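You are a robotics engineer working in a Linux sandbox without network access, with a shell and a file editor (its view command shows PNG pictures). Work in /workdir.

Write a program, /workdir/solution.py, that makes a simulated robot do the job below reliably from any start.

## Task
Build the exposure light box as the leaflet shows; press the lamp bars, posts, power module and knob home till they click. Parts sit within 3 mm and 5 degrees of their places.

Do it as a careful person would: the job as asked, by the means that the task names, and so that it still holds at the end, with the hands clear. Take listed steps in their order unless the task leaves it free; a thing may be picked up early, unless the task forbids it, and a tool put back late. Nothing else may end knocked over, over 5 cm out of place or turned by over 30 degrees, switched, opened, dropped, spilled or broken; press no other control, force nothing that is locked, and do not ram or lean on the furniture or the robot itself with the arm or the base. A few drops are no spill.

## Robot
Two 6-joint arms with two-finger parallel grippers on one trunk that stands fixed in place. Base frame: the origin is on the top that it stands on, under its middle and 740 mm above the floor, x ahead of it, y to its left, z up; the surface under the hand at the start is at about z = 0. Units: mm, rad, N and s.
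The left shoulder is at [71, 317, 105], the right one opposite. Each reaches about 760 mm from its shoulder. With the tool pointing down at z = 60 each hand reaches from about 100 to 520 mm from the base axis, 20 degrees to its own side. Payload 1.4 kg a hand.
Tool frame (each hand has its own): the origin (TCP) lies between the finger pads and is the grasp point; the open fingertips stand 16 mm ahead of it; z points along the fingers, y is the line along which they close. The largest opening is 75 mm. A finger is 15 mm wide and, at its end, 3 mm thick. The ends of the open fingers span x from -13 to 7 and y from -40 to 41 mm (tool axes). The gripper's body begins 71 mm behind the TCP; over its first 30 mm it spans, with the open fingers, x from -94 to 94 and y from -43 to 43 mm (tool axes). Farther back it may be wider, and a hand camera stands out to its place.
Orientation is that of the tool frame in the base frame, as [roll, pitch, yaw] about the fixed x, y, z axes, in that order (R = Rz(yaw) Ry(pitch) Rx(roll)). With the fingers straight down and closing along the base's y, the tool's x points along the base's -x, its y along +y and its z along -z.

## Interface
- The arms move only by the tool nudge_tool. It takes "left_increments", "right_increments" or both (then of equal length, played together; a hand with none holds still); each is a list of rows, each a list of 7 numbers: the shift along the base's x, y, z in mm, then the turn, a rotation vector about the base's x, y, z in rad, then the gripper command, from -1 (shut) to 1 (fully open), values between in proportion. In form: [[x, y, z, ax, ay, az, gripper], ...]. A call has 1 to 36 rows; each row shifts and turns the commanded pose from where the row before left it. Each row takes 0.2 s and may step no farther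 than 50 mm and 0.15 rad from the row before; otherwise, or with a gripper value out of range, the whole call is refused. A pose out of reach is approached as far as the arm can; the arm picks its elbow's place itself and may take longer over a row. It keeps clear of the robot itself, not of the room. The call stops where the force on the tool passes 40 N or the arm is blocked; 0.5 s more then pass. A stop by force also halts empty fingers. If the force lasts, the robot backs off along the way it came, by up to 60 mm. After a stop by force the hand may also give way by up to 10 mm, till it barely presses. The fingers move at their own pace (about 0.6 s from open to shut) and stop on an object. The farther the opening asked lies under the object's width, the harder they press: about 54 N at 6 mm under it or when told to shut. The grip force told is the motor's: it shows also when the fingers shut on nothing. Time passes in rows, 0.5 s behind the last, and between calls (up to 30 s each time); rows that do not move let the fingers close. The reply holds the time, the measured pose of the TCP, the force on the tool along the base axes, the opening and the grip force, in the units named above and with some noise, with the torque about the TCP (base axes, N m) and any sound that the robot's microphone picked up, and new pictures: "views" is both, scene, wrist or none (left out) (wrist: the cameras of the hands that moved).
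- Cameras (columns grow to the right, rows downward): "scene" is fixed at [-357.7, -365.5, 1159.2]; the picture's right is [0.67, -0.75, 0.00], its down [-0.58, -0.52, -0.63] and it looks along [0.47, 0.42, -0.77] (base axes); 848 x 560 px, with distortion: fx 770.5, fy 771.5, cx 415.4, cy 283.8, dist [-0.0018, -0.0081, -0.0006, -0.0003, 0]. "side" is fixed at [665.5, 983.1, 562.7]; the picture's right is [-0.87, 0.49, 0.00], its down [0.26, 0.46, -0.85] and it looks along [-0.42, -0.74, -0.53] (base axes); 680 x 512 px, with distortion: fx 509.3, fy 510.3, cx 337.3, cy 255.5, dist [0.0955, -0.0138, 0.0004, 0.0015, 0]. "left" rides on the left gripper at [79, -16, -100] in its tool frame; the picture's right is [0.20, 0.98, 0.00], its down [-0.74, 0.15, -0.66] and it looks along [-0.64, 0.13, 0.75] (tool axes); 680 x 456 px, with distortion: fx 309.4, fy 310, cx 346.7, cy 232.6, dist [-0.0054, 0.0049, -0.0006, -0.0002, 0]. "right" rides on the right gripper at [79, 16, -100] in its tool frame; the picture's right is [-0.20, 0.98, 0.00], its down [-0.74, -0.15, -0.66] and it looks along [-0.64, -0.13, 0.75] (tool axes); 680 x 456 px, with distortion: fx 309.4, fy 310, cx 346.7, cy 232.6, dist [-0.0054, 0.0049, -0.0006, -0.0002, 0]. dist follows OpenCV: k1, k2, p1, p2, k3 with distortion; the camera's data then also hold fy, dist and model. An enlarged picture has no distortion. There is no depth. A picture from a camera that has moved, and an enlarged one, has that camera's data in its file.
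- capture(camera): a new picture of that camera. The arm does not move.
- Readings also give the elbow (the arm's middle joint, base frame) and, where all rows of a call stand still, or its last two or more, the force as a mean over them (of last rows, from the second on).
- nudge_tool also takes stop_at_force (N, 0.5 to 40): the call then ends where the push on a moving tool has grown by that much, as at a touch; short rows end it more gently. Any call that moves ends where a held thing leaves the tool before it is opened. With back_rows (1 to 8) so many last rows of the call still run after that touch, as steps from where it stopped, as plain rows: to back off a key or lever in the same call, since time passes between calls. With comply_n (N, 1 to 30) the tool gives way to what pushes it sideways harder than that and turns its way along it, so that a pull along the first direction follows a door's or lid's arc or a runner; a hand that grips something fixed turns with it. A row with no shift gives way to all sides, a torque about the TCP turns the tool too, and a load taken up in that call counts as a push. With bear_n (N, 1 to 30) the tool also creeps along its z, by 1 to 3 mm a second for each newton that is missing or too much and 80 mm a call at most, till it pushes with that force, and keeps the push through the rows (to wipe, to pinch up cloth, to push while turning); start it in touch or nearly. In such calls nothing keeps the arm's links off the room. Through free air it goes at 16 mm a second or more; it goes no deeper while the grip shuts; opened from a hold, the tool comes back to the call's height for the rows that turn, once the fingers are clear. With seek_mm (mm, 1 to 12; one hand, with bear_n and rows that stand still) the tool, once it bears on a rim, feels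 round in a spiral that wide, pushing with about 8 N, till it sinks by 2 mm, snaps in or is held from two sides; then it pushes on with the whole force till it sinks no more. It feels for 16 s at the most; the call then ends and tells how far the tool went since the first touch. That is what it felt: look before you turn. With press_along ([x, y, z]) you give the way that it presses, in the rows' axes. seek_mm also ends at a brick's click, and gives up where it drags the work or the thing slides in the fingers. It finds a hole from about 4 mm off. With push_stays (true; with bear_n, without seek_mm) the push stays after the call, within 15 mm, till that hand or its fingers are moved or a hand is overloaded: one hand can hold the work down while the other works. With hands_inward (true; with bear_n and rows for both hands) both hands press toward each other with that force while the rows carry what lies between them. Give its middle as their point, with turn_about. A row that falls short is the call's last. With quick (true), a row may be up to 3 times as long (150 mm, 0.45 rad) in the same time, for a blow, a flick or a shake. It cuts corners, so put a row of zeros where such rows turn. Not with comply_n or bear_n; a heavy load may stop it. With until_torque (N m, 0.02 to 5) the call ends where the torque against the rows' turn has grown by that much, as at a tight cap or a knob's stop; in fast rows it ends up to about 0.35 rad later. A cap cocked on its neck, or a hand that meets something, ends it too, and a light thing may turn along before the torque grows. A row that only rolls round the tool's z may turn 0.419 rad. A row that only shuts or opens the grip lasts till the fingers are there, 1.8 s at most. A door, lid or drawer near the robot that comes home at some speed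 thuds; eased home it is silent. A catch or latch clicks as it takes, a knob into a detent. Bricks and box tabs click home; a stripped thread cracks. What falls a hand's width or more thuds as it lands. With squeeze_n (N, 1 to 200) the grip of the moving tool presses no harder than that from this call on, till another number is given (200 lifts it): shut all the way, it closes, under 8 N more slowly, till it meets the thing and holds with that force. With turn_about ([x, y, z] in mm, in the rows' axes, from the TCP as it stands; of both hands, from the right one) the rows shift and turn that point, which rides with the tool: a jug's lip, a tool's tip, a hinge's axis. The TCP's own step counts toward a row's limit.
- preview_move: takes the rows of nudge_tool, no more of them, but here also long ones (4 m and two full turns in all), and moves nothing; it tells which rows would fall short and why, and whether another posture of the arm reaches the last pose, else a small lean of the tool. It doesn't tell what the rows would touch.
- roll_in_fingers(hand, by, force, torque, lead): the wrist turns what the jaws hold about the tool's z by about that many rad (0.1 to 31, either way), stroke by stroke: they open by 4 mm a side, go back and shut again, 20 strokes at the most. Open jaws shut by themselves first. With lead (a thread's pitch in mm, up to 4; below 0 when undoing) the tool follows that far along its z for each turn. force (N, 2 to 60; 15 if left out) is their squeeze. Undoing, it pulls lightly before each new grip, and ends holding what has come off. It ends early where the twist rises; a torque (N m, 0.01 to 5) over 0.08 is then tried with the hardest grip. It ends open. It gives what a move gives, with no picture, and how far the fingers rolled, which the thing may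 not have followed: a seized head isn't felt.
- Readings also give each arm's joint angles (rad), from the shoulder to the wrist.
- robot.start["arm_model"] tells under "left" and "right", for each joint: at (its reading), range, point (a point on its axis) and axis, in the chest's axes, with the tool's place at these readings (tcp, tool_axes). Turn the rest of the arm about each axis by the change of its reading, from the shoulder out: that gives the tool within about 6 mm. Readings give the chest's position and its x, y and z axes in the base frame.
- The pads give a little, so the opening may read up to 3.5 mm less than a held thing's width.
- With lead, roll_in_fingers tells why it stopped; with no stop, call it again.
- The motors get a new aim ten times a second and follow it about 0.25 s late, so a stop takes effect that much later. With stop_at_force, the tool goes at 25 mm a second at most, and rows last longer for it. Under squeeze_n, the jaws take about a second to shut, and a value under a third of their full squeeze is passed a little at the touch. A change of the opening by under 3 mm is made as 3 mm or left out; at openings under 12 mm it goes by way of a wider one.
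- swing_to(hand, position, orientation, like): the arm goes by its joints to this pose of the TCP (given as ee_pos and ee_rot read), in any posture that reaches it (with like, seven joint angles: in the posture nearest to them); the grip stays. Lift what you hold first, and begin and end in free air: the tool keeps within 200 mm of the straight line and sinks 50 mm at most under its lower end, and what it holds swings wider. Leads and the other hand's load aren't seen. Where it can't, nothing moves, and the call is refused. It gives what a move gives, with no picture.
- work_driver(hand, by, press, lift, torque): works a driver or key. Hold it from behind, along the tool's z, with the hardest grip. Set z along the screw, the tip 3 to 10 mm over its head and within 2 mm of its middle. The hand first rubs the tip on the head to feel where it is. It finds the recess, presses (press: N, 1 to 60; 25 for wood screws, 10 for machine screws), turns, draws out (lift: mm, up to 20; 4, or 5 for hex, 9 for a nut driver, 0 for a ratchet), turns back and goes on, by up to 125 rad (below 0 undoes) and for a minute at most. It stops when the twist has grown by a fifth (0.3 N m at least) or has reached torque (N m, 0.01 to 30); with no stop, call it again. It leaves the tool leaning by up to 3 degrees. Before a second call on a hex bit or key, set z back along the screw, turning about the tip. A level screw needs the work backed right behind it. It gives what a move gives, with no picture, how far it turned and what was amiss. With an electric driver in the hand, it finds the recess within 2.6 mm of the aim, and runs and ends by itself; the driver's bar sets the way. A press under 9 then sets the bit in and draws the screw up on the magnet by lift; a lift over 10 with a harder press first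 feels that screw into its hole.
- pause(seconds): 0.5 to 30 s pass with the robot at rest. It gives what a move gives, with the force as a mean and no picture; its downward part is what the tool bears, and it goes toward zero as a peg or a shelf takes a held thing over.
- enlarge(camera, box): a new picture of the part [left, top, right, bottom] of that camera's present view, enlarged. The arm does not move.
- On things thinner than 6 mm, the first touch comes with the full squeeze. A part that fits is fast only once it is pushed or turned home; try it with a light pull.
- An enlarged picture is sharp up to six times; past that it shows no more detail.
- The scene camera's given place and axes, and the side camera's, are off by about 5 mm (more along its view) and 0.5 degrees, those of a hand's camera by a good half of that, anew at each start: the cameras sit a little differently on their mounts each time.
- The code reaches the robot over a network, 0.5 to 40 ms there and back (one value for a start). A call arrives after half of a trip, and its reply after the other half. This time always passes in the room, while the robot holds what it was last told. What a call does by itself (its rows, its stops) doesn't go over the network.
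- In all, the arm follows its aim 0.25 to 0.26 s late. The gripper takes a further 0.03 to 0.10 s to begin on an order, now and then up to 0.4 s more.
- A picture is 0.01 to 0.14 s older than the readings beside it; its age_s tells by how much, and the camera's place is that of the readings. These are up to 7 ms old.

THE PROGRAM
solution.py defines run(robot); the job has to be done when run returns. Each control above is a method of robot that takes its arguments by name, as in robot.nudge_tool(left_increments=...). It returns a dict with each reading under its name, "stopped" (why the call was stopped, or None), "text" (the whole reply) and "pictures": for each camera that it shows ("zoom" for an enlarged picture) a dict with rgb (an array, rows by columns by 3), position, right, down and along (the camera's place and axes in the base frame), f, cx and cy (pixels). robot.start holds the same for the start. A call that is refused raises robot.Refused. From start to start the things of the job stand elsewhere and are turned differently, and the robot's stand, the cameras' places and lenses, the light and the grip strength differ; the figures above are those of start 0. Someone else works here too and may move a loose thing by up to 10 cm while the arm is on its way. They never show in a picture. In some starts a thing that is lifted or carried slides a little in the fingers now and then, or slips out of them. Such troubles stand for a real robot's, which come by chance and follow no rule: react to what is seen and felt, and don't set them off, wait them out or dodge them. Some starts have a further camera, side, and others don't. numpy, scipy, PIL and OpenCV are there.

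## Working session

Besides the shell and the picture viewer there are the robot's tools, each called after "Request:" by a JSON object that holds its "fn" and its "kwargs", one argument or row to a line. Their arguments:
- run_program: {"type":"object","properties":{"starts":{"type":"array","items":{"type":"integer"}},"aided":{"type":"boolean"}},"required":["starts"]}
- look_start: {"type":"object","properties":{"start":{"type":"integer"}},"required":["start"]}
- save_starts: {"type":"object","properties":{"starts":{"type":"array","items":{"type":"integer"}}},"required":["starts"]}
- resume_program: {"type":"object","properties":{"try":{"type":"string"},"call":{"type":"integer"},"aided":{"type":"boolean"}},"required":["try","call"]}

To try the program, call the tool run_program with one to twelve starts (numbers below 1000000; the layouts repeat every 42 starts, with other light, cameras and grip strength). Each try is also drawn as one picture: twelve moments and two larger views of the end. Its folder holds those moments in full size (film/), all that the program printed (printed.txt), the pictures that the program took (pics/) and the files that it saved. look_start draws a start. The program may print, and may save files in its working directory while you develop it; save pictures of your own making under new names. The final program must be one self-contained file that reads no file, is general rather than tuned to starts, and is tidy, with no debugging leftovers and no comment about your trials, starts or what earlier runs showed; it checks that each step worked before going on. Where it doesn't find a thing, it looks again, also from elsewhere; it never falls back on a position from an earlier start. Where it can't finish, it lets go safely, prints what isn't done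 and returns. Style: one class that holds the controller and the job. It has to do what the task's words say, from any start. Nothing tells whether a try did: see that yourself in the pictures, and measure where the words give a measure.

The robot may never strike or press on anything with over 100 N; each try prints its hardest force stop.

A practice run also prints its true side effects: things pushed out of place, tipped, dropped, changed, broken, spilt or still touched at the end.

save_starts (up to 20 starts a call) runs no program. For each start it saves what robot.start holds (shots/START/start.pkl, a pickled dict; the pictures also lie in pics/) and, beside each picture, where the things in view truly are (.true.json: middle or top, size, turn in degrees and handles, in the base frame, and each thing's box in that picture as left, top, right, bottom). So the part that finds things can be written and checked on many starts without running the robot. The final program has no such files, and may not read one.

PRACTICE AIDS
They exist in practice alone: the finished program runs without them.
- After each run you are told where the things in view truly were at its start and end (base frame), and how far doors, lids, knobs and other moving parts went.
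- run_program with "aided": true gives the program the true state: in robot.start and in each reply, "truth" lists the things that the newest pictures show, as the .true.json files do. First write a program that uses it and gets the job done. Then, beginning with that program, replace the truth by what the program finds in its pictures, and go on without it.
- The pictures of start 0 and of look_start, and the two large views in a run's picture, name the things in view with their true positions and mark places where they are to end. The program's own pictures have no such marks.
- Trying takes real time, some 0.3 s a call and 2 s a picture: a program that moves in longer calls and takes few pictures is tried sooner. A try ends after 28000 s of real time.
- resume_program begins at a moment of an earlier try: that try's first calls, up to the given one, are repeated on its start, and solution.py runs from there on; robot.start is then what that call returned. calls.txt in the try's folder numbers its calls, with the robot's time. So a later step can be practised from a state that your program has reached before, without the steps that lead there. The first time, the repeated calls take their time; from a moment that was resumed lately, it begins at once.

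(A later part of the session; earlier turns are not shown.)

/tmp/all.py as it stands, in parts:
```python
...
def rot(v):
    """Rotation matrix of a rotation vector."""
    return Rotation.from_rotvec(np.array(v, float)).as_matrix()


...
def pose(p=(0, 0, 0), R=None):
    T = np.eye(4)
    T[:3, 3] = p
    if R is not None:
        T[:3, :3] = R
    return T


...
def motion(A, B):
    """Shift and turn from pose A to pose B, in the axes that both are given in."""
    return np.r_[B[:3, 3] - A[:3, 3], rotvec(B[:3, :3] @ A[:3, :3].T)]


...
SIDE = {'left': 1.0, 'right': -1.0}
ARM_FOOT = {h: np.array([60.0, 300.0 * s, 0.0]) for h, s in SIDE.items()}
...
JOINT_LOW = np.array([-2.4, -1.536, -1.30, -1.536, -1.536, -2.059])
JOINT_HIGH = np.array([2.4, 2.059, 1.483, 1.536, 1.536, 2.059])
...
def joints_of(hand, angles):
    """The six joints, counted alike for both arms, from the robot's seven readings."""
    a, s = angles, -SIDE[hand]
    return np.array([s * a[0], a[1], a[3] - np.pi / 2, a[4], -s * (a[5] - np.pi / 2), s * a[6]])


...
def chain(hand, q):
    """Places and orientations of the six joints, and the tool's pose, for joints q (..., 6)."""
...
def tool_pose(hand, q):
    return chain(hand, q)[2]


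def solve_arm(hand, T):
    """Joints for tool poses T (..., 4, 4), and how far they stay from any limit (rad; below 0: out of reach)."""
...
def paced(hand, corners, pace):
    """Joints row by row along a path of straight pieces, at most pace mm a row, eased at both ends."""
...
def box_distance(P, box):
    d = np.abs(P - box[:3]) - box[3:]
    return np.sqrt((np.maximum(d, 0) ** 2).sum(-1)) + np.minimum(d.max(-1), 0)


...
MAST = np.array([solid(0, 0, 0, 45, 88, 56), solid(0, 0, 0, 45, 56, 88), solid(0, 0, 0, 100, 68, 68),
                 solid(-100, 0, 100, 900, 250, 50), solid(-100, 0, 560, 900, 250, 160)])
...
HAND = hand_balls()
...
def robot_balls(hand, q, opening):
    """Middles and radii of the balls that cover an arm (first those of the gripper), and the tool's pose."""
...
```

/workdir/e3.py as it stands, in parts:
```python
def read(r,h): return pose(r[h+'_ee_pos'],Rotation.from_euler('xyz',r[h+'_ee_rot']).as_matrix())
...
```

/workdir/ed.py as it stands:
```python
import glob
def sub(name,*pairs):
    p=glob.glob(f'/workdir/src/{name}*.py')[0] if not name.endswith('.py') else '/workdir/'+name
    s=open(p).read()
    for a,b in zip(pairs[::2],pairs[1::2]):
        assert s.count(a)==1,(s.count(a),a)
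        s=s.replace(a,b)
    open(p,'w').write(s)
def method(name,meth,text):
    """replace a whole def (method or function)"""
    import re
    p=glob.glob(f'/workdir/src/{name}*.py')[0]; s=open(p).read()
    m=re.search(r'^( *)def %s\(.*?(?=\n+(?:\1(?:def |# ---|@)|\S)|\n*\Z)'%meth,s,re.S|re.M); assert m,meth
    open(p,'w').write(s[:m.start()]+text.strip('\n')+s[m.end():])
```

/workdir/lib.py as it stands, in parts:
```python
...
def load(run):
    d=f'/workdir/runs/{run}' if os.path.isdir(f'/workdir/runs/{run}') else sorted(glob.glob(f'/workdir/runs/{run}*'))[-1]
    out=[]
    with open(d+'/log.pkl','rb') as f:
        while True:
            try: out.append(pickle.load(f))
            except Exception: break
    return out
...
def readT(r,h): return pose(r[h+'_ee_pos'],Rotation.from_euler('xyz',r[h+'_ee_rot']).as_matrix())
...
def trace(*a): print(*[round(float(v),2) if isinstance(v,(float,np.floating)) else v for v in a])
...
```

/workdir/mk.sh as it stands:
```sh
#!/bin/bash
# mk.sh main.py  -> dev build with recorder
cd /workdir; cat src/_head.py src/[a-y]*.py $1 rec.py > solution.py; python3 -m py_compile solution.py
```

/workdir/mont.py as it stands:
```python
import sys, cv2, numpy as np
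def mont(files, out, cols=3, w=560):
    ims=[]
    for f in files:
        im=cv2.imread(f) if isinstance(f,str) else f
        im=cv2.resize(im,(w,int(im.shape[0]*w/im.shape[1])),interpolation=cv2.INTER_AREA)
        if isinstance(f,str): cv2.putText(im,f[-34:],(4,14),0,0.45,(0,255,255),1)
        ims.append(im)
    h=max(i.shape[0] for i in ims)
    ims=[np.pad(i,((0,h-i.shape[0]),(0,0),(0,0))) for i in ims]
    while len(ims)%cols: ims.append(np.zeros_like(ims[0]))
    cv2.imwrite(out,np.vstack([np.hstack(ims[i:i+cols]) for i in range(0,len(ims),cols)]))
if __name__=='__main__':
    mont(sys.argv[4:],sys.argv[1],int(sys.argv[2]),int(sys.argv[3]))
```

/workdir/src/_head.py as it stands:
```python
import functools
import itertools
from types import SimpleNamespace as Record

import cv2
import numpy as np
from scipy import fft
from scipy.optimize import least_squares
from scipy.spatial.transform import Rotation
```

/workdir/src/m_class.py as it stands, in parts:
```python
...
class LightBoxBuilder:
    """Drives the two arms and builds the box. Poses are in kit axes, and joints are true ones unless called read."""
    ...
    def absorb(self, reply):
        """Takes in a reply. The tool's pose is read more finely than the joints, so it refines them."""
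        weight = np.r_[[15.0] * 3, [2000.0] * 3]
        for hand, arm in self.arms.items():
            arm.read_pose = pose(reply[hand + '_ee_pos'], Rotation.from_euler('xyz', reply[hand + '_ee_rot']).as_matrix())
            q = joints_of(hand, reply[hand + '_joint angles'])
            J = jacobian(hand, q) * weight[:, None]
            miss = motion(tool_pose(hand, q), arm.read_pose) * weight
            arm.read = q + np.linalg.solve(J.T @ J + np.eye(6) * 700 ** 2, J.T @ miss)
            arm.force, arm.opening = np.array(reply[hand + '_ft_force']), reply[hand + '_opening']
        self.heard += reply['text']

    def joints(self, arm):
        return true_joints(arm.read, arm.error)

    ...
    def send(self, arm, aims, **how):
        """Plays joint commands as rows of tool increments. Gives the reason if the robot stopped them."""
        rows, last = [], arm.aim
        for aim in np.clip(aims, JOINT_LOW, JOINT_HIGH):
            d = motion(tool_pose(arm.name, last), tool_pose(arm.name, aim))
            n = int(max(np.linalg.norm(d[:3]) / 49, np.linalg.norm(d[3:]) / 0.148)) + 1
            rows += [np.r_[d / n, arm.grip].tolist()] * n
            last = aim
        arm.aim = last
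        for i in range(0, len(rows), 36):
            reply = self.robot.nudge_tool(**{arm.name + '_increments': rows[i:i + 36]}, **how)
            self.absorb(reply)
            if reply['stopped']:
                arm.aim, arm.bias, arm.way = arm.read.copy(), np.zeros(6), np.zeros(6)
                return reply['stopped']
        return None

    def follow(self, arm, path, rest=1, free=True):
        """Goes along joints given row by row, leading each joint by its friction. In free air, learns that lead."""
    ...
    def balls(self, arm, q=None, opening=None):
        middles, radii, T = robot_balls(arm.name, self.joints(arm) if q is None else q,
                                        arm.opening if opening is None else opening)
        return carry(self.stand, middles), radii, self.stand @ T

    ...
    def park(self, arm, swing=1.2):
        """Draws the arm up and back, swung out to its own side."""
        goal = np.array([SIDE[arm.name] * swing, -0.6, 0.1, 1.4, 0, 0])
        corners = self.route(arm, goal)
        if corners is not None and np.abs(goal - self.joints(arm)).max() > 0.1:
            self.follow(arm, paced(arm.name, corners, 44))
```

```bash
cd /workdir; cat $(ls -d runs/* | tail -1)/trace.txt
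```

```text
[3 t8 c2] plate [478.47 192.7 ] -102.78
[5 t12 c2] sight left 0.96 [-1.48  2.29 -3.34 -1.84 -0.75  0.02] [-0.37 -0.3  -0.24  1.2  -0.03 -1.54]
[5 t12 c2]   refit rms 0.24 [493.72 195.86] -102.85
[7 t18 c3] sight left 0.97 [-7.92 -0.28  0.92 -0.16  0.05 -0.17] [-0.06 -0.23  0.13  0.95  0.12  1.41]
[7 t18 c3]   refit rms 0.26 [493.22 200.12] -102.93
[9 t24 c3] sight left 0.97 [ 2.04 -1.14 -0.89  0.03  0.28  0.04] [ 0.13 -0.11  0.01  1.07 -0.9  -0.92]
[9 t24 c3]   refit rms 0.52 [494.96 199.29] -102.94
[11 t27 c4] sight left 0.95 [-2.59 -1.78 -0.14 -0.28 -0.82  0.19] [-0.97  0.01  0.22  0.79  0.79 -1.73]
[11 t27 c4]   refit rms 1.18 [497.62 199.47] -102.93
[13 t34 c4] sight left 0.97 [-1.72 -2.71 -2.4  -0.75 -0.08  0.23] [-0.54  0.05 -0.64  1.46  0.73  1.63]
[13 t34 c4]   refit rms 1.41 [498.96 199.17] -102.92
[15 t37 c5] sight left 0.97 [ 1.64 -0.6  -2.08 -0.25  0.29 -0.42] [ 0.47 -0.11 -0.16  1.32 -0.37  1.55]
[15 t37 c5]   refit rms 1.57 [503.01 198.88] -102.98
[17 t40 c5] sight left 0.97 [ 2.82 -1.74 -0.29 -0.24 -0.49  0.  ] [-0.75 -0.34  0.43  0.78  0.86  1.13]
[17 t40 c5]   refit rms 1.59 [502.21 199.02] -102.98
[19 t44 c6] sight left 0.97 [-1.11 -0.64 -0.32 -0.09  0.12  0.1 ] [-0.56 -0.17  0.17  1.3   0.45 -0.15]
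[19 t44 c6]   refit rms 1.49 [502.18 199.  ] -102.97
[19 t44 c6] left [ 0.1   0.1  -0.01 -2.29  0.41  0.86] [ 0.    0.02  0.12  0.11 -0.73  0.47] [0.32 1.44 4.18] [-0.15  0.03  0.05] band [1.1  3.03 4.48 4.59 3.96 2.49]
[22 t52 c6] sight right 0.67 [-4.04 -7.67 21.32  2.61  2.    1.62] [ 0.65  0.21 -0.25  1.32  0.48  1.27]
[22 t52 c6]   refit rms 1.41 [500.71 194.03] -103.62
[24 t55 c7] sight right 0.97 [-10.52  -6.51  11.33  -0.24   0.98  -0.77] [ 1.24  0.04 -0.03  0.54 -0.22  1.36]
[24 t55 c7]   refit rms 1.42 [498.74 187.06] -104.53
[26 t61 c7] sight right 0.68 [ 20.51  -5.65 -12.3   -1.53   1.65  -0.14] [ 1.18  0.11  0.13  0.33 -0.89 -1.3 ]
[26 t61 c8]   refit rms 1.97 [501.53 195.65] -103.37
[28 t65 c8] sight right 0.3 [-130.65   -6.61    6.18    3.27    3.69   -0.11] [ 0.88 -0.42  0.21  0.76 -0.39 -1.35]
[30 t68 c8] sight right 0.96 [-18.66  -1.85  -8.38  -0.84  -1.32   0.42] [ 0.83  0.17  0.09  0.81  0.13 -1.36]
[30 t68 c9]   refit rms 5.16 [500.91 195.9 ] -103.41
[32 t72 c9] sight right 0.98 [-6.64 -6.44  0.77 -0.35 -0.56 -0.19] [ 1.32  0.15 -0.27  1.36 -0.47  0.16]
[32 t72 c10]   refit rms 6.27 [498.65 188.63] -104.38
[34 t76 c10] sight right 0.98 [-1.71 -1.66 -3.47 -0.75 -0.46 -0.42] [ 0.66  0.4  -0.67  1.05  0.8   1.05]
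[34 t76 c10]   refit rms 6.25 [498.64 190.35] -104.2
[36 t78 c10] sight right 0.94 [-9.88  5.54 13.23  0.92  1.22 -0.01] [ 0.66  0.69 -1.19  1.48  0.85  0.88]
[36 t78 c11]   refit rms 6.03 [498.76 193.55] -103.86
[38 t79 c11] sight right 0.96 [ 1.38 -3.95 -4.19 -0.62 -0.41 -0.05] [ 0.66  0.7  -1.21  1.47  0.85  0.88]
[38 t79 c11]   refit rms 5.93 [498.82 193.3 ] -103.88
[38 t79 c11] right [-1.83  1.45  0.49  1.87  1.44  0.74] [-0.    0.02 -0.33  1.22  0.57 -0.66] [-0.42 -6.    0.04] [-0.19 -0.29 -0.19] band [ 2.  8. 11. 10.  8.  6.]
[41 t82 c11] scene 0.97 [-2.05 -0.71  5.42  0.41  0.54  0.84]
[42 t82 c12] side 0.98 [-16.67   0.7    1.36   0.2    0.68   0.44]
[48 t82 c12] scan left 0.09 0.36 1.0
[50 t88 c13] scan right 0.06 0.26 0.9
[52 t91 c14] scan left 0.09 0.25 0.9
[54 t95 c16] scan left 0.06 0.23 0.9
[56 t98 c18] scan left 0.08 0.23 0.9
[58 t100 c19] scan left 0.07 0.22 0.9
[60 t101 c20] scan left 0.08 0.22 0.9
[63 t104 c21] scan left 0.07 0.22 0.9
[65 t106 c22] scan left 0.06 0.22 0.9
[68 t110 c23] scan left 0.06 0.22 0.9
```

View /workdir/runs/008_start0/film.png

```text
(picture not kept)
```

```bash
cd /workdir && cat > t12.py <<'EOF'
from lib import *
import sys
L=load(sys.argv[1]); cmd={h:readT(L[0][3],h) for h in SIDE}
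for n,name,kw,r,dt in L:
    for h in SIDE:
        if h+'_increments' in kw:
            for row in kw[h+'_increments']: cmd[h]=pose(cmd[h][:3,3]+row[:3],rot(row[3:6])@cmd[h][:3,:3])
            print(n,h[0],len(kw[h+'_increments']),r['t'],round(dt,1),((solve_arm(h,cmd[h])[0]-joints_of(h,r[h+'_joint angles']))*1000).round(),r['text'][:r['text'].find('t: ')][:200])
EOF
python3 t12.py 008
```

```text
1 l 14 4.2 2.4 [ 4. -6.  4.  0. -8.  1.] 
2 r 14 7.5 1.9 [ 3.  3. -1. -1. -3.  3.] 
4 l 14 11.5 2.2 [-2. -3.  2. -0.  3. -4.] 
6 l 25 17.6 3.4 [ 3.  5. -6.  1.  5.  1.] 
8 l 24 23.5 3.3 [ 3.  6. -1.  1. -7. -0.] 
10 l 13 27.1 2.0 [ 1.  3.  3. -7. -1.  1.] 
12 l 27 33.5 3.6 [ 1. -3.  3. -3.  2.  3.] 
14 l 12 36.9 1.9 [ 5. -7. 14. -9. -7.  1.] 
16 l 11 40.1 1.8 [ 1. -1.  7. -8.  5.  3.] 
18 l 14 43.8 2.1 [ 2.  4. -4.  1. -2. -1.] 
20 l 15 47.7 2.2 [  7.  -3.  -2.   0. -11.   9.] 
21 r 18 51.9 2.6 [ 3.  9. -5.  2.  2.  5.] 
23 r 13 54.9 1.7 [ 157.  -56.   69. -220. -192.   24.] 
25 r 25 61.1 3.5 [  82.  155. -571.  692.   90.  266.] 
27 r 11 64.6 2.0 [ 117.  234. -570.  538.   47.  164.] 
29 r 12 67.9 1.8 [  62.  145. -411.  430.  106.   50.] 
31 r 13 71.8 2.2 [  58.   27. -236.  109.  156.   33.] 
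33 r 18 76.5 2.6 [ 107. -260.  367. -455.  -96.  307.] 
35 r 12 78.0 0.8 [ -287. -1204.  1697. -1126.    -1.   879.] 
37 r 35 79.3 0.8 [  589.  -521.  1051.  -199. -1620. -2510.] 
39 r 36 80.5 0.7 [-1281. -1099.  1056.  -128.  -671.  -601.] 
40 r 6 82.3 1.1 [-2015.  -531.    60.   293.  -430. -1533.] 
49 l 20 88.2 2.8 [ 2. -2.  9. -8. -4. -3.] 
51 r 24 91.1 1.6 [-1180. -1350.  1096.  1244.  -916.  -367.] 
53 l 31 94.9 2.3 [-1766.  -212.   174.  -140.   -35.  -101.] 
55 l 33 97.9 1.8 [-1840.  -277.   589.  -548.   116.  -237.] 
57 l 34 99.5 1.1 [-1542.  -385.   192.   -96.   -41.   -71.] 
59 l 35 101.2 1.1 [-1893.   -73.  -315.  -145.   168.  -205.] 
61 l 36 103.0 1.1 [-1736.  -723.   296.  -221.    19.  -174.] 
62 l 4 104.3 0.8 [-1724.  -654.   267.  -138.  -119.  -192.] 
64 l 36 106.0 1.1 [-1877.   -92.  -385.   -16.  -273.  -255.] 
66 l 36 108.6 1.6 [-1992.  -711.   522.  -489.   -18.  -201.] 
67 l 6 109.5 0.8 [-1734.  -457.   441.   -82.  -305.     2.] 
69 l 36 112.0 1.5 [-1752.  -870.   365.   143.  -526.   -51.] 
70 l 7 113.5 2.5 [-1544.  -426.    90.   570.  -818.   103.] 
```

```bash
cd /workdir && cat > t13.py <<'EOF'
from lib import *
L=load('008')
for i in (23,25,53,55):
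    n,name,kw,r,dt=L[i]; h=list(kw)[0].split('_')[0]
    print(n,r['stopped'],{k:v for k,v in r.items() if k not in L[0][3] and 'mean' not in k}); print([l for l in r['text'].split('\n') if not l.startswith(('left_','right_','chest'))])
    if i in (23,53):
        p=[l for l in L[:i] if 't' in l[3]][-1][3]; c=readT(p,h)
        for row in kw[h+'_increments']:
            c=pose(c[:3,3]+row[:3],rot(row[3:6])@c[:3,:3]); q,m=solve_arm(h,c); print(q,round(m,2),c[:3,3].round())
        print('got',joints_of(h,r[h+'_joint angles']),r[h+'_ee_pos'],'other',r['left_ee_pos'],r['right_ee_pos'])
EOF
python3 t13.py
```

```text
23 None {'right hand out of reach, approached as far as the arm can': 'row 9 (row 9: the arm would meet the other arm; short by 24.0 mm and 0.087 rad)', "right joints allow a turn about the tool's z of": [0.0, -2.269]}
['t: 54.9', 'right hand out of reach, approached as far as the arm can: row 9 (row 9: the arm would meet the other arm; short by 24.0 mm and 0.087 rad)', "right joints allow a turn about the tool's z of: [0.0, -2.269]"]
[ 0.68  0.2  -0.22  1.29  0.43  1.27] 0.24 [277.  13. 228.]
[ 0.73  0.18 -0.2   1.22  0.37  1.28] 0.31 [275.  25. 227.]
[ 0.8   0.16 -0.17  1.12  0.29  1.29] 0.42 [271.  44. 227.]
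[ 0.88  0.13 -0.14  1.01  0.19  1.3 ] 0.52 [266.  65. 231.]
[ 0.96  0.11 -0.11  0.9   0.1   1.31] 0.63 [258.  87. 239.]
[ 1.05  0.08 -0.08  0.79  0.    1.33] 0.73 [247. 109. 251.]
[ 1.13  0.05 -0.05  0.68 -0.1   1.34] 0.72 [234. 130. 267.]
[ 1.22  0.03 -0.02  0.56 -0.2   1.35] 0.71 [216. 149. 288.]
[ 1.31  0.    0.01  0.44 -0.31  1.36] 0.69 [195. 164. 311.]
[ 1.37 -0.02  0.03  0.35 -0.38  1.37] 0.69 [178. 172. 329.]
[ 1.4  -0.03  0.05  0.31 -0.42  1.38] 0.68 [169. 175. 338.]
[ 1.4  -0.03  0.05  0.31 -0.42  1.38] 0.68 [169. 175. 338.]
[ 1.4  -0.03  0.05  0.31 -0.42  1.38] 0.68 [169. 175. 338.]
got [ 1.24  0.04 -0.03  0.53 -0.22  1.36] [209.0, 156.8, 292.1] other [120.9, 452.0, 276.5] [209.0, 156.8, 292.1]
25 None {"right joints allow a turn about the tool's z of": [3.491, -0.698]}
['t: 61.1', "right joints allow a turn about the tool's z of: [3.491, -0.698]"]
53 None {'left hand out of reach, approached as far as the arm can': 'row 8 (row 8: the arm would meet the other arm; short by 9.0 mm and 0.017 rad)', "left joints allow a turn about the tool's z of": [0.0, -0.349]}
['t: 94.9', 'left hand out of reach, approached as far as the arm can: row 8 (row 8: the arm would meet the other arm; short by 9.0 mm and 0.017 rad)', "left joints allow a turn about the tool's z of: [0.0, -0.349]"]
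[ 1.38  0.49 -0.37  1.42 -0.77 -1.52] 0.12 [280. 663. 204.]
[ 1.31  0.48 -0.36  1.41 -0.78 -1.52] 0.13 [304. 647. 206.]
[ 1.21  0.47 -0.35  1.4  -0.78 -1.52] 0.14 [337. 620. 209.]
[ 1.12  0.46 -0.34  1.39 -0.78 -1.52] 0.15 [367. 590. 212.]
[ 1.02  0.44 -0.33  1.38 -0.79 -1.53] 0.16 [394. 557. 216.]
[ 0.92  0.43 -0.32  1.37 -0.79 -1.53] 0.17 [418. 521. 219.]
[ 0.82  0.42 -0.31  1.36 -0.79 -1.53] 0.18 [437. 484. 222.]
[ 0.72  0.4  -0.3   1.35 -0.8  -1.53] 0.19 [453. 444. 226.]
[ 0.62  0.39 -0.29  1.34 -0.8  -1.53] 0.2 [465. 403. 229.]
[ 0.52  0.37 -0.28  1.33 -0.8  -1.53] 0.21 [472. 361. 232.]
[ 0.42  0.36 -0.27  1.32 -0.81 -1.54] 0.22 [475. 319. 235.]
[ 0.32  0.35 -0.26  1.31 -0.81 -1.54] 0.23 [473. 277. 239.]
[ 0.21  0.33 -0.25  1.29 -0.81 -1.54] 0.24 [468. 234. 242.]
[ 0.11  0.32 -0.24  1.28 -0.82 -1.54] 0.25 [457. 193. 245.]
[ 0.01  0.3  -0.23  1.27 -0.82 -1.54] 0.26 [443. 153. 248.]
[-0.09  0.29 -0.22  1.26 -0.82 -1.54] 0.27 [425. 115. 252.]
[-0.19  0.27 -0.21  1.25 -0.83 -1.55] 0.28 [402.  79. 255.]
[-0.29  0.26 -0.2   1.24 -0.83 -1.55] 0.29 [376.  45. 258.]
[-0.4   0.25 -0.19  1.23 -0.83 -1.55] 0.31 [347.  15. 261.]
[-0.5   0.23 -0.18  1.22 -0.84 -1.55] 0.32 [314. -13. 264.]
[-0.6   0.22 -0.17  1.21 -0.84 -1.55] 0.33 [279. -37. 267.]
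[-0.71  0.2  -0.16  1.2  -0.84 -1.55] 0.34 [241. -56. 271.]
[-0.81  0.19 -0.15  1.19 -0.85 -1.56] 0.35 [202. -72. 274.]
[-0.9   0.15 -0.15  1.19 -0.85 -1.57] 0.35 [163. -79. 286.]
[-0.99  0.1  -0.17  1.2  -0.85 -1.59] 0.34 [124. -78. 308.]
[-1.08  0.05 -0.17  1.2  -0.86 -1.61] 0.33 [ 86. -74. 327.]
[-1.06  0.11 -0.15  1.21 -0.84 -1.62] 0.32 [ 98. -83. 299.]
[-1.04  0.17 -0.14  1.22 -0.83 -1.62] 0.32 [113. -90. 275.]
[-1.02  0.2  -0.14  1.22 -0.83 -1.62] 0.32 [121. -93. 262.]
[-1.02  0.2  -0.14  1.22 -0.83 -1.62] 0.32 [121. -93. 262.]
[-1.02  0.2  -0.14  1.22 -0.83 -1.62] 0.32 [121. -93. 262.]
got [ 0.74  0.41 -0.3   1.35 -0.8  -1.53] [450.0, 453.3, 223.6] other [450.0, 453.3, 223.6] [199.1, 350.3, 284.9]
55 None {'left hand out of reach, approached as far as the arm can': 'row 1 (row 1: the arm would meet the other arm; short by 46.0 mm and 0.122 rad)', "left joints allow a turn about the tool's z of": [0.0, -0.349]}
['t: 97.9', 'left hand out of reach, approached as far as the arm can: row 1 (row 1: the arm would meet the other arm; short by 46.0 mm and 0.122 rad)', "left joints allow a turn about the tool's z of: [0.0, -0.349]"]
```

```bash
cd /workdir && python3 - <<'EOF'
from ed import *
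sub('m_',"""            if reply['stopped']:
""","""            stopped = reply['stopped'] or next((v for k, v in reply.items() if 'out of reach' in k), None)
            if stopped:
""","return reply['stopped']","return stopped")
EOF
cat > e5.py <<'EOF'


def run(robot):
    import pickle
    b=LightBoxBuilder(robot); L,R=b.arms['left'],b.arms['right']; out=[]; rng=np.random.default_rng(0)
    b.park(L); b.park(R,0.0)
    for ql in ((1.2,-.6,.1,1.4,0,0),(0,-.2,.1,1.2,0,0),(-.7,0,0,1.0,0,0),(-.7,.1,-.1,1.4,.5,1.4),(-.5,0,.3,.2,-.9,-1.5)):
        b.follow(L,paced('left',[b.joints(L),np.array(ql)],44))
        for k in range(70):
            q0=R.aim
            if k%2:
                while True:
                    g=rng.uniform(JOINT_LOW+.03,JOINT_HIGH-.03); p=tool_pose('right',g)[:3,3]
                    if 0<p[2]<200 and p[0]>-50 and (np.hypot(*p[:2])<150 or np.hypot(*(p-ARM_FOOT['right'])[:2])<150 or k%10==1): break
            else:
                P=b.balls(L)[0][-20:]
                while True:
                    g=rng.uniform(JOINT_LOW+.03,JOINT_HIGH-.03); p=tool_pose('right',g)[:3,3]
                    if np.linalg.norm(np.vstack([P,L.read_pose[:3,3]])[(-1 if k%4 and ql[0]<0 else 0):]-p,axis=1).min()<60: break
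            Q=np.linspace(q0,g,37); T=tool_pose('right',Q)
            r=robot.preview_move(right_increments=[np.r_[motion(a,c),1].tolist() for a,c in zip(T,T[1:])])
            out.append((L.read.copy(),Q,r['text']))
    pickle.dump(out,open('prev.pkl','wb'))
EOF
./mk.sh e5.py
```

```text
(no output)
```

Request:
{"fn": "run_program", "kwargs": {
  "starts": [0],
  "aided": true
}}

```text
start 0: the program ran to its end; ended at 44 s after 357 calls; force stops 0; side effects: none; picture: runs/009_start0/film.png
truly, at the start (base frame, mm): short wall middle [350.0, 527.0, 41.0], turned -103.0 degrees; short wall middle [383.0, 519.0, 41.0], turned -103.0 degrees; long wall middle [416.0, 512.0, 41.0], turned -103.0 degrees; long wall middle [449.0, 504.0, 41.0], turned -103.0 degrees; glass top middle [564.0, 477.0, 17.0], turned -103.0 degrees; pressure lid middle [458.0, -57.0, 28.0], turned -103.0 degrees; lamp bar middle [132.0, -9.0, 8.0], turned 121.0 degrees; lamp bar middle [273.0, -10.0, 17.0], turned -103.0 degrees; lamp bar middle [316.0, -19.0, 17.0], turned -103.0 degrees; lamp bar middle [273.0, -234.0, 13.0], turned 9.0 degrees; corner post middle [229.0, -148.0, 52.0], turned -103.0 degrees; corner post middle [283.0, -161.0, 52.0], turned -103.0 degrees; corner post middle [336.0, -173.0, 52.0], turned -103.0 degrees; corner post middle [390.0, -185.0, 52.0], turned -103.0 degrees; power module middle [313.0, 294.0, 21.0], turned -103.0 degrees; timer knob middle [153.0, 132.0, 10.0], turned 31.0 degrees
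truly, at the end (base frame, mm): short wall middle [350.0, 527.0, 41.0], turned -103.0 degrees; short wall middle [383.0, 519.0, 41.0], turned -103.0 degrees; long wall middle [416.0, 512.0, 41.0], turned -103.0 degrees; long wall middle [449.0, 504.0, 41.0], turned -103.0 degrees; glass top middle [564.0, 477.0, 17.0], turned -103.0 degrees; pressure lid middle [458.0, -57.0, 28.0], turned -103.0 degrees; lamp bar middle [132.0, -9.0, 8.0], turned 121.0 degrees; lamp bar middle [273.0, -10.0, 17.0], turned -103.0 degrees; lamp bar middle [316.0, -19.0, 17.0], turned -103.0 degrees; lamp bar middle [273.0, -234.0, 13.0], turned 9.0 degrees; corner post middle [229.0, -148.0, 52.0], turned -103.0 degrees; corner post middle [283.0, -161.0, 52.0], turned -103.0 degrees; corner post middle [336.0, -173.0, 52.0], turned -103.0 degrees; corner post middle [390.0, -185.0, 52.0], turned -103.0 degrees; power module middle [313.0, 294.0, 21.0], turned -103.0 degrees; timer knob middle [153.0, 132.0, 10.0], turned 31.0 degrees
```

```bash
cd /workdir; python3 -c "
import pickle,glob,re,collections
o=pickle.load(open(sorted(glob.glob('runs/*/prev.pkl'))[-1],'rb'))
for a in o[:5]: print(a[2][:500])
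print(collections.Counter(re.sub(r'[-\d.]+','#',a[2])[:170] for a in o))"
```

```text
right hand would fall short: row 36 (row 36: the arm would meet the other arm; short by 9.0 mm and 0.017 rad; no clear posture reaches the last pose from here)
right hand would fall short: row 36 (row 36: the arm would meet the robot's body; short by 8.0 mm and 0.017 rad; no clear posture reaches the last pose from here; it does with the tool turned by [0.052, -0.052, 0.244] rad about the base axes)
right hand would fall short: row 28, 29, 30, 31, 32, 33, 34, 35, 36 (row 28: the arm would meet the other arm; short by 6.0 mm and 0.017 rad; no clear posture reaches the last pose from here)
right hand would fall short: row 20, 21, 22, 23, 24, 25, 26, 27, 28, 29, 30, 31, 32, 33, 34, 35, 36 (row 20: the arm would meet the robot's body; short by 13.0 mm and 0.087 rad; no clear posture reaches the last pose from here)
right hand would fall short: row 30, 31, 32, 33, 34, 35, 36 (row 30: the arm would meet the other arm; short by 6.0 mm and 0.017 rad; no clear posture reaches the last pose from here)
Counter({'every row is in reach': 84, "right hand would fall short: row #, #, #, #, #, #, #, #, #, #, #, #, #, # (row #: the arm would meet the robot's body; short by # mm and # rad; no clear posture reaches t": 16, "right hand would fall short: row #, #, #, #, #, #, #, #, #, #, #, #, # (row #: the arm would meet the robot's body; short by # mm and # rad; no clear posture reaches the ": 13, "right hand would fall short: row #, #, #, #, #, #, #, #, #, #, #, #, #, #, #, #, # (row #: the arm would meet the robot's body; short by # mm and # rad; no clear posture ": 12, "right hand would fall short: row #, #, #, #, #, #, #, #, #, #, #, #, #, #, #, # (row #: the arm would meet the robot's body; short by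 # mm and # rad; no clear posture rea": 11, 'right hand would fall short: row #, #, #, #, #, #, #, # (row #: the arm would meet the other arm; short by # mm and # rad; no clear posture reaches the last pose from her': 10, 'right hand would fall short: row #, #, #, #, #, # (row #: the arm would meet the other arm; short by # mm and # rad; no clear posture reaches the last pose from here)': 9, "right hand would fall short: row #, #, #, #, #, #, #, #, #, #, #, #, #, #, # (row #: the arm would meet the robot's body; short by # mm and # rad; no clear posture reache": 9, 'right hand would fall short: row #, #, #, #, #, #, #, #, #, #, #, #, # (row #: the arm would meet the other arm; short by # mm and # rad; no clear posture reaches the las': 9, "right hand would fall short: row #, #, #, #, #, #, #, #, #, #, #, # (row #: the arm would meet the robot's body; short by # mm and # rad; no clear posture reaches the las": 8, "right hand would fall short: row # (row #: the arm would meet the robot's body; short by # mm and # rad; no clear posture reaches the last pose from here; it does with th": 7, 'right hand would fall short: row #, #, #, #, #, #, #, #, # (row #: the arm would meet the other arm; short by # mm and # rad; no clear posture reaches the last pose from ': 7, 'right hand would fall short: row #, #, #, #, #, #, # (row #: the arm would meet the other arm; short by # mm and # rad; no clear posture reaches the last pose from here)': 7, 'right hand would fall short: row #, #, # (row #: the arm would meet the other arm; short by # mm and # rad; no clear posture reaches the last pose from here)': 7, 'right hand would fall short: row #, #, #, # (row #: the arm would meet the other arm; short by # mm and # rad; no clear posture reaches the last pose from here)': 7, "right hand would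 fall short: row #, #, #, #, #, #, # (row #: the arm would meet the robot's body; short by # mm and # rad; no clear posture reaches the last pose from her": 7, "right hand would fall short: row #, #, #, #, #, #, #, #, #, #, # (row #: the arm would meet the robot's body; short by # mm and # rad; no clear posture reaches the last p": 7, 'right hand would fall short: row #, #, #, #, #, #, #, #, #, # (row #: the arm would meet the other arm; short by # mm and # rad; no clear posture reaches the last pose fr': 7, "right hand would fall short: row #, #, #, #, #, #, #, #, # (row #: the arm would meet the robot's body; short by # mm and # rad; no clear posture reaches the last pose fr": 6, 'right hand would fall short: row #, #, #, #, # (row #: the arm would meet the other arm; short by # mm and # rad; no clear posture reaches the last pose from here)': 6, "right hand would fall short: row #, #, #, #, # (row #: the arm would meet the robot's body; short by # mm and # rad; no clear posture reaches the last pose from here; it ": 5, 'right hand would fall short: row #, #, #, #, #, #, #, #, #, #, #, #, #, # (row #: the arm would meet the other arm; short by # mm and # rad; no clear posture reaches the ': 5, "right hand would fall short: row #, #, #, #, #, #, #, #, #, #, #, #, #, #, #, #, #, # (row #: the arm would meet the robot's body; short by # mm and # rad; no clear postu": 5, 'right hand would fall short: row #, #, #, #, #, #, #, #, #, #, #, #, #, #, #, # (row #: the arm would meet the other arm; short by # mm and # rad; no clear posture reache': 5, 'right hand would fall short: row #, # (row #: the arm would meet the other arm; short by # mm and # rad; no clear posture reaches the last pose from here)': 4, "right hand would fall short: row #, #, #, #, #, #, #, #, #, # (row #: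 the arm would meet the robot's body; short by # mm and # rad; no clear posture reaches the last pose": 4, "right hand would fall short: row #, #, #, # (row #: the arm would meet the robot's body; short by # mm and # rad; no clear posture reaches the last pose from here)": 4, 'right hand would fall short: row #, #, #, #, #, #, #, #, #, #, #, #, #, #, #, #, #, #, # (row #: the arm would meet the other arm; short by # mm and # rad; no clear postu': 4, 'right hand would fall short: row #, #, #, #, #, #, #, #, #, #, #, #, #, #, #, #, #, # (row #: the arm would meet the other arm; short by # mm and # rad; no clear posture ': 4, 'right hand would fall short: row #, #, #, #, #, #, #, #, #, #, #, #, #, #, #, #, # (row #: the arm would meet the other arm; short by # mm and # rad; no clear posture rea': 4, "right hand would fall short: row #, #, #, #, #, # (row #: the arm would meet the robot's body; short by # mm and # rad; no clear posture reaches the last pose from here)": 3, "right hand would fall short: row #, #, #, #, #, #, #, # (row #: the arm would meet the robot's body; short by # mm and # rad; no clear posture reaches the last pose from ": 3, "right hand would fall short: row #, #, # (row #: the arm would meet the robot's body; short by # mm and # rad; no clear posture reaches the last pose from here)": 3, "right hand would fall short: row #, #, # (row #: the arm would meet the robot's body; short by # mm and # rad; no clear posture reaches the last pose from here; it does w": 3, "right hand would fall short: row #, #, #, #, #, #, #, #, #, #, #, #, #, #, #, #, #, #, # (row #: the arm would meet the robot's body; short by # mm and # rad; no clear po": 3, 'right hand would fall short: row #, #, #, #, #, #, #, #, #, #, # (row #: the arm would meet the other arm; short by #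 mm and # rad; no clear posture reaches the last pose': 3, 'right hand would fall short: row #, #, #, #, #, #, #, #, #, #, #, #, #, #, #, #, #, #, #, # (row #: the arm would meet the other arm; short by # mm and # rad; no clear po': 3, 'right hand would fall short: row #, #, #, #, #, #, #, #, #, #, #, # (row #: the arm would meet the other arm; short by # mm and # rad; no clear posture reaches the last p': 3, "right hand would fall short: row #, #, #, #, #, #, #, #, #, #, #, #, #, #, #, #, #, #, #, # (row #: the arm would meet the robot's body; short by # mm and # rad; no clear": 2, "right hand would fall short: row #, #, #, # (row #: the arm would meet the robot's body; short by # mm and # rad; no clear posture reaches the last pose from here; it doe": 2, "right hand would fall short: row #, # (row #: the arm would meet the robot's body; short by # mm and # rad; no clear posture reaches the last pose from here)": 2, "right hand would fall short: row #, #, #, #, # (row #: the arm would meet the robot's body; short by # mm and # rad; no clear posture reaches the last pose from here)": 2, 'right hand would fall short: row #, #, #, #, #, #, # (row #: the arm would meet the other arm; short by # mm and # rad; no clear posture reaches the last pose from here; ': 2, 'right hand would fall short: row # (row #: the arm would meet the other arm; short by # mm and # rad; no clear posture reaches the last pose from here; it does with the t': 2, "right hand would fall short: row #, # (row #: the arm would meet the robot's body; short by # mm and # rad; no clear posture reaches the last pose from here; it does with": 2, 'right hand would fall short: row #, #, #, #, #, # (row #: the arm would meet the other arm; short by # mm and # rad; no clear posture reaches the last pose from here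; it ': 2, 'right hand would fall short: row #, #, #, #, #, #, #, # (row #: the arm would meet the other arm; short by # mm and # rad; another posture of the arm reaches the last pos': 2, 'right hand would fall short: row # (row #: the arm would meet the other arm; short by # mm and # rad; no clear posture reaches the last pose from here)': 1, 'right hand would fall short: row #, #, #, #, #, #, #, #, #, #, #, #, #, #, # (row #: the arm would meet the other arm; short by # mm and # rad; no clear posture reaches t': 1, "right hand would fall short: row #, #, #, #, #, #, #, # (row #: the arm would meet the robot's body; short by # mm and # rad; another posture of the arm reaches the last ": 1, 'right hand would fall short: row #, #, #, #, #, #, #, #, #, # (row #: the arm would meet the other arm; short by # mm and # rad; another posture of the arm reaches the la': 1, 'right hand would fall short: row #, #, #, #, #, #, #, #, # (row #: the arm would meet the other arm; short by # mm and # rad; another posture of the arm reaches the last ': 1, 'right hand would fall short: row #, #, #, #, #, #, #, #, #, #, #, #, #, #, #, # (row #: the arm would meet the other arm; short by # mm and # rad; another posture of the ': 1, 'right hand would fall short: row #, #, #, #, #, #, #, #, #, #, #, #, #, #, # (row #: the arm would meet the other arm; short by # mm and # rad; another posture of the arm': 1, 'right hand would fall short: row #, #, #, #, #, #, #, #, #, #, #, # (row #: the arm would meet the other arm; short by # mm and # rad; another posture of the arm reaches ': 1, 'right hand would fall short: row #, #, #, #, #, #, #, #, #, #, #, #, # (row #: the arm would meet the other arm; short by # mm and # rad; another posture of the arm reach': 1, "right hand would fall short: row #, #,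 #, #, #, # (row #: the arm would meet the robot's body; short by # mm and # rad; another posture of the arm reaches the last pose)": 1, 'right hand would fall short: row #, #, #, #, #, #, #, #, #, #, #, #, #, # (row #: the arm would meet the other arm; short by # mm and # rad; another posture of the arm re': 1, 'right hand would fall short: row #, #, #, #, #, #, # (row #: the arm would meet the other arm; short by # mm and # rad; another posture of the arm reaches the last pose)': 1, 'right hand would fall short: row #, #, #, #, #, #, #, #, #, #, #, #, #, #, #, #, #, #, #, #, #, # (row #: the arm would meet the other arm; short by # mm and # rad; no cl': 1, "right hand would fall short: row #, #, #, #, #, # (row #: the arm would meet the robot's body; short by # mm and # rad; no clear posture reaches the last pose from here; ": 1, 'right hand would fall short: row #, #, # (row #: the arm would meet the other arm; short by # mm and # rad; no clear posture reaches the last pose from here; it does with': 1})
```

```bash
cd /workdir
cat > t14.py <<'EOF'
from lib import *
import re
o=pickle.load(open('runs/009_start0/prev.pkl','rb'))
def nm(i):
    if i>=len(HAND): return 'A%d'%(i-len(HAND))
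    x,y,z,r,s=HAND[i]; return 'fin' if s else 'pl' if z==-76 else 'cam' if x>0 else 'cyl'
res={}; B=[]
for ql,Q,t in o:
    m=re.search(r"\(row (\d+): the arm would meet the (\w+).*?short by ([\d.]+) mm",t)
    Pl,r,_=robot_balls('left',ql,75)
    if not m: continue
    k=int(m[1]); T=tool_pose('right',Q[k-1:k+1]); f=np.clip(float(m[3])/np.linalg.norm(T[1,:3,3]-T[0,:3,3]),0,1); q=Q[k]+(Q[k-1]-Q[k])*f
    P,r,T=robot_balls('right',q,75); n=len(HAND)
    if m[2]=='other':
        D=np.linalg.norm(P[:,None]-Pl,axis=2)-r[:,None]-r; i,j=np.unravel_index(D.argmin(),D.shape); res.setdefault(('o',nm(i),nm(j)),[]).append(round(D.min()))
    else:
        D=np.linalg.norm(P[:n,None]-P[n:n+7],axis=2)-r[:n,None]-r[n:n+7]; i,j=np.unravel_index(D.argmin(),D.shape)
        M=np.array([box_distance(P,b)-r for b in MAST]); a,c=np.unravel_index(M.argmin(),M.shape)
        if D.min()<M.min(): res.setdefault(('s',nm(i),nm(j+n)),[]).append(round(D.min()))
        else: res.setdefault(('m',nm(c),int(a)),[]).append(round(M.min()))
for k in sorted(res,key=str): print(k,sorted(res[k]))
EOF
python3 t14.py
```

```text
('m', 'A12', 3) [-44]
('m', 'A13', 2) [-24]
('m', 'A13', 3) [-55, -41, -25, -21]
('m', 'A13', 4) [-81, -69, -63, -61, -59, -59, -58, -55, -48, -43, -30, -29]
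('m', 'A6', 3) [32]
('m', 'A9', 3) [-14]
('m', 'cam', 3) [-35]
('m', 'cyl', 2) [0, 1]
('m', 'fin', 0) [6]
('m', 'fin', 2) [-11, -6, 1, 15, 28]
('m', 'fin', 4) [-44, -37]
('m', 'pl', 3) [-11]
('m', 'pl', 4) [-73, -50]
('o', 'A12', 'fin') [-9]
('o', 'A13', 'A12') [-10, -2]
('o', 'A13', 'A13') [-18, -12, -10, -7, -2]
('o', 'A13', 'A3') [10]
('o', 'A13', 'A4') [-5, 19]
('o', 'A13', 'A6') [21, 23]
('o', 'A13', 'cam') [-6, 17]
('o', 'A13', 'cyl') [-4]
('o', 'A13', 'fin') [3]
('o', 'cam', 'A1') [-13, -3]
('o', 'cam', 'A13') [-6]
('o', 'cam', 'A2') [-15]
('o', 'cam', 'A5') [12]
('o', 'cam', 'A6') [1, 11, 38]
('o', 'cam', 'A7') [34, 35, 38]
('o', 'cam', 'A8') [-7]
('o', 'cam', 'cam') [-17, 8]
('o', 'cam', 'cyl') [-2, 25]
('o', 'cam', 'fin') [-19]
('o', 'cam', 'pl') [-12]
('o', 'cyl', 'A13') [-5, -5, -4, -3, -3, 0]
('o', 'cyl', 'A6') [4, 25, 33, 43]
('o', 'cyl', 'fin') [4]
('o', 'fin', 'A1') [-3, -2]
('o', 'fin', 'A10') [5, 12]
('o', 'fin', 'A12') [-7, 7, 16]
('o', 'fin', 'A13') [-11, -11, -9, -8, -7, -7, -6, -6, -5, -5, -5, -3, -3, -2, -2, -2, -1, -1, -1, 0, 1, 1, 1, 1, 2, 3, 4, 5, 7, 11]
('o', 'fin', 'A3') [-1, 4]
('o', 'fin', 'A4') [0, 8]
('o', 'fin', 'A5') [5]
('o', 'fin', 'A6') [5, 9]
('o', 'fin', 'A7') [22, 37, 46, 47]
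('o', 'fin', 'A8') [2, 13, 19, 20]
('o', 'fin', 'A9') [-2, -1, 0]
('o', 'fin', 'cam') [-19, -19, -19, -15, -13, -11]
('o', 'fin', 'cyl') [-28, -26]
('o', 'fin', 'fin') [-12, -11, -2]
('o', 'fin', 'pl') [-24, -16, -15, -13, -8]
('o', 'pl', 'fin') [-16, -15, -15, -14]
('o', 'pl', 'pl') [-25, -21, -16]
('s', 'cam', 'A0') [-43, -5, -4]
('s', 'cam', 'A1') [-27, -27, -23, -20, -11, -11, -10, -9, -7, -7, -7, -5, -4, -4, -1, 1, 1, 3, 4, 6, 11, 17, 17, 31]
('s', 'cam', 'A2') [-23, -16, -15, -11, -10, -9, -8, -6, -5, -5, -5, -4, -4, -2, -2, 0, 0, 1, 1, 1, 2, 14, 16, 27, 35]
('s', 'cam', 'A3') [-18, -17, -10, -10, -10, -9, -8, -5, -5, -2, 4, 12]
('s', 'cyl', 'A0') [-17, -4]
('s', 'fin', 'A0') [-44, -39, -27, -20, -19, -14, -11, -11, -9, -7, -3, 1, 16, 20, 24, 38, 40, 58]
('s', 'fin', 'A1') [-5, -3, -3, -3, -2, -2, -2, -2, -2, -1, -1, -1, -1, 0, 0, 1, 2, 2, 12, 14, 21, 41]
('s', 'pl', 'A0') [-24, -5]
```

```bash
cd /workdir && cat > t15.py <<'EOF'
from lib import *
import re
o=pickle.load(open('runs/009_start0/prev.pkl','rb'))
E=[];Bs=[]
for ql,Q,t in o:
    m=re.search(r"\(row (\d+): the arm would meet the (\w+).*?short by ([\d.]+) mm",t)
    Pl,r,_=robot_balls('left',ql,75)
    if not m: continue
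    k=int(m[1]); T=tool_pose('right',Q[k-1:k+1]); f=np.clip(float(m[3])/np.linalg.norm(T[1,:3,3]-T[0,:3,3]),0,1); q=Q[k]+(Q[k-1]-Q[k])*f
    P,r,T=robot_balls('right',q,75); n=len(HAND)
    if m[2]=='other':
        D=np.linalg.norm(P[:,None]-Pl,axis=2)-r[:,None]-r; i,j=np.unravel_index(D.argmin(),D.shape)
        pl,tu,_=chain('left',ql)
        if n+3<=j<=n+10 and D.min()>8: E.append([*((P[i]-pl[2])@tu[2]).round(),r[i].round(),round(D.min())])
    else:
        D=np.linalg.norm(P[:n,None]-P[n:n+7],axis=2)-r[:n,None]-r[n:n+7]; i,j=np.unravel_index(D.argmin(),D.shape)
        M=np.array([box_distance(P,b)-r for b in MAST])
        if 8<D.min()<M.min(): Bs.append([*(P[i]-ARM_FOOT['right']).round(),r[i].round(),round(D.min()),round(q[0],1),round(f,1)])
print(np.array(E)); print(np.array(Bs))
EOF
python3 t15.py
```

```text
[[ -60.  -90.   13.   17.   38.]
 [  37.  -77.   97.   12.   37.]
 [  42.  -43.  101.    2.   22.]
 [   6.  -65.  -78.   17.   12.]
 [  35.  -94.   78.   12.   47.]
 [  59.  -86.   81.   17.   35.]
 [  64.  -74. -129.   42.   10.]
 [ 102.  -53.   55.    2.   13.]
 [  -3. -104.   76.   32.   43.]
 [  56. -105.    8.   42.   23.]
 [ -12. -109.   19.   32.   25.]
 [   9. -115.   20.   42.   21.]
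 [ -56.  -97.   42.   32.   33.]
 [  55.  -86.   64.    2.   46.]
 [ -11.  -64.  -25.    6.    9.]
 [  56.  -92.   47.   17.   38.]
 [ -55.   -9.   60.   17.   11.]
 [  66.  -83.  -94.   42.   19.]
 [  12.  -69.  103.   17.   34.]
 [ 207.  -44.   34.    2.   12.]
 [  86.  -67.   41.   12.   20.]
 [  78.  -39.    4.   12.   19.]]
[[  55.   -84.    49.    17.    31.    -0.6    0.9]
 [  18.    88.   142.    17.    17.     0.5    1. ]
 [  91.    65.   154.    17.    27.     1.     1. ]
 [  74.   -72.   109.    12.    21.    -0.5    0.9]
 [  43.   -77.    43.     2.    38.    -0.9    1. ]
 [  74.   -63.   109.    12.    14.    -0.4    0.9]
 [  -7.  -109.    20.     2.    58.    -1.2    0.9]
 [  72.    50.   177.    17.    16.     1.     1. ]
 [  68.   -65.    99.    17.    11.    -0.     0.3]
 [  32.   -95.    75.    17.    17.    -1.3    1. ]
 [  47.   -52.    45.     2.    20.    -0.6    0.8]
 [  82.   -53.   143.    17.    14.    -1.2    0.2]
 [ 100.    92.   129.    17.    35.     1.1    0.6]
 [  70.    89.   168.    17.    12.     1.     0.3]
 [  36.    55.    13.     2.    16.     0.9    0.9]
 [  42.   -64.    27.     2.    24.    -0.7    0.6]
 [  76.   -16.    56.    12.    12.    -0.2    0.9]
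 [  81.     4.   -13.     2.    40.    -0.8    1. ]
 [  39.  -100.    66.     3.    41.    -0.9    1. ]]
```

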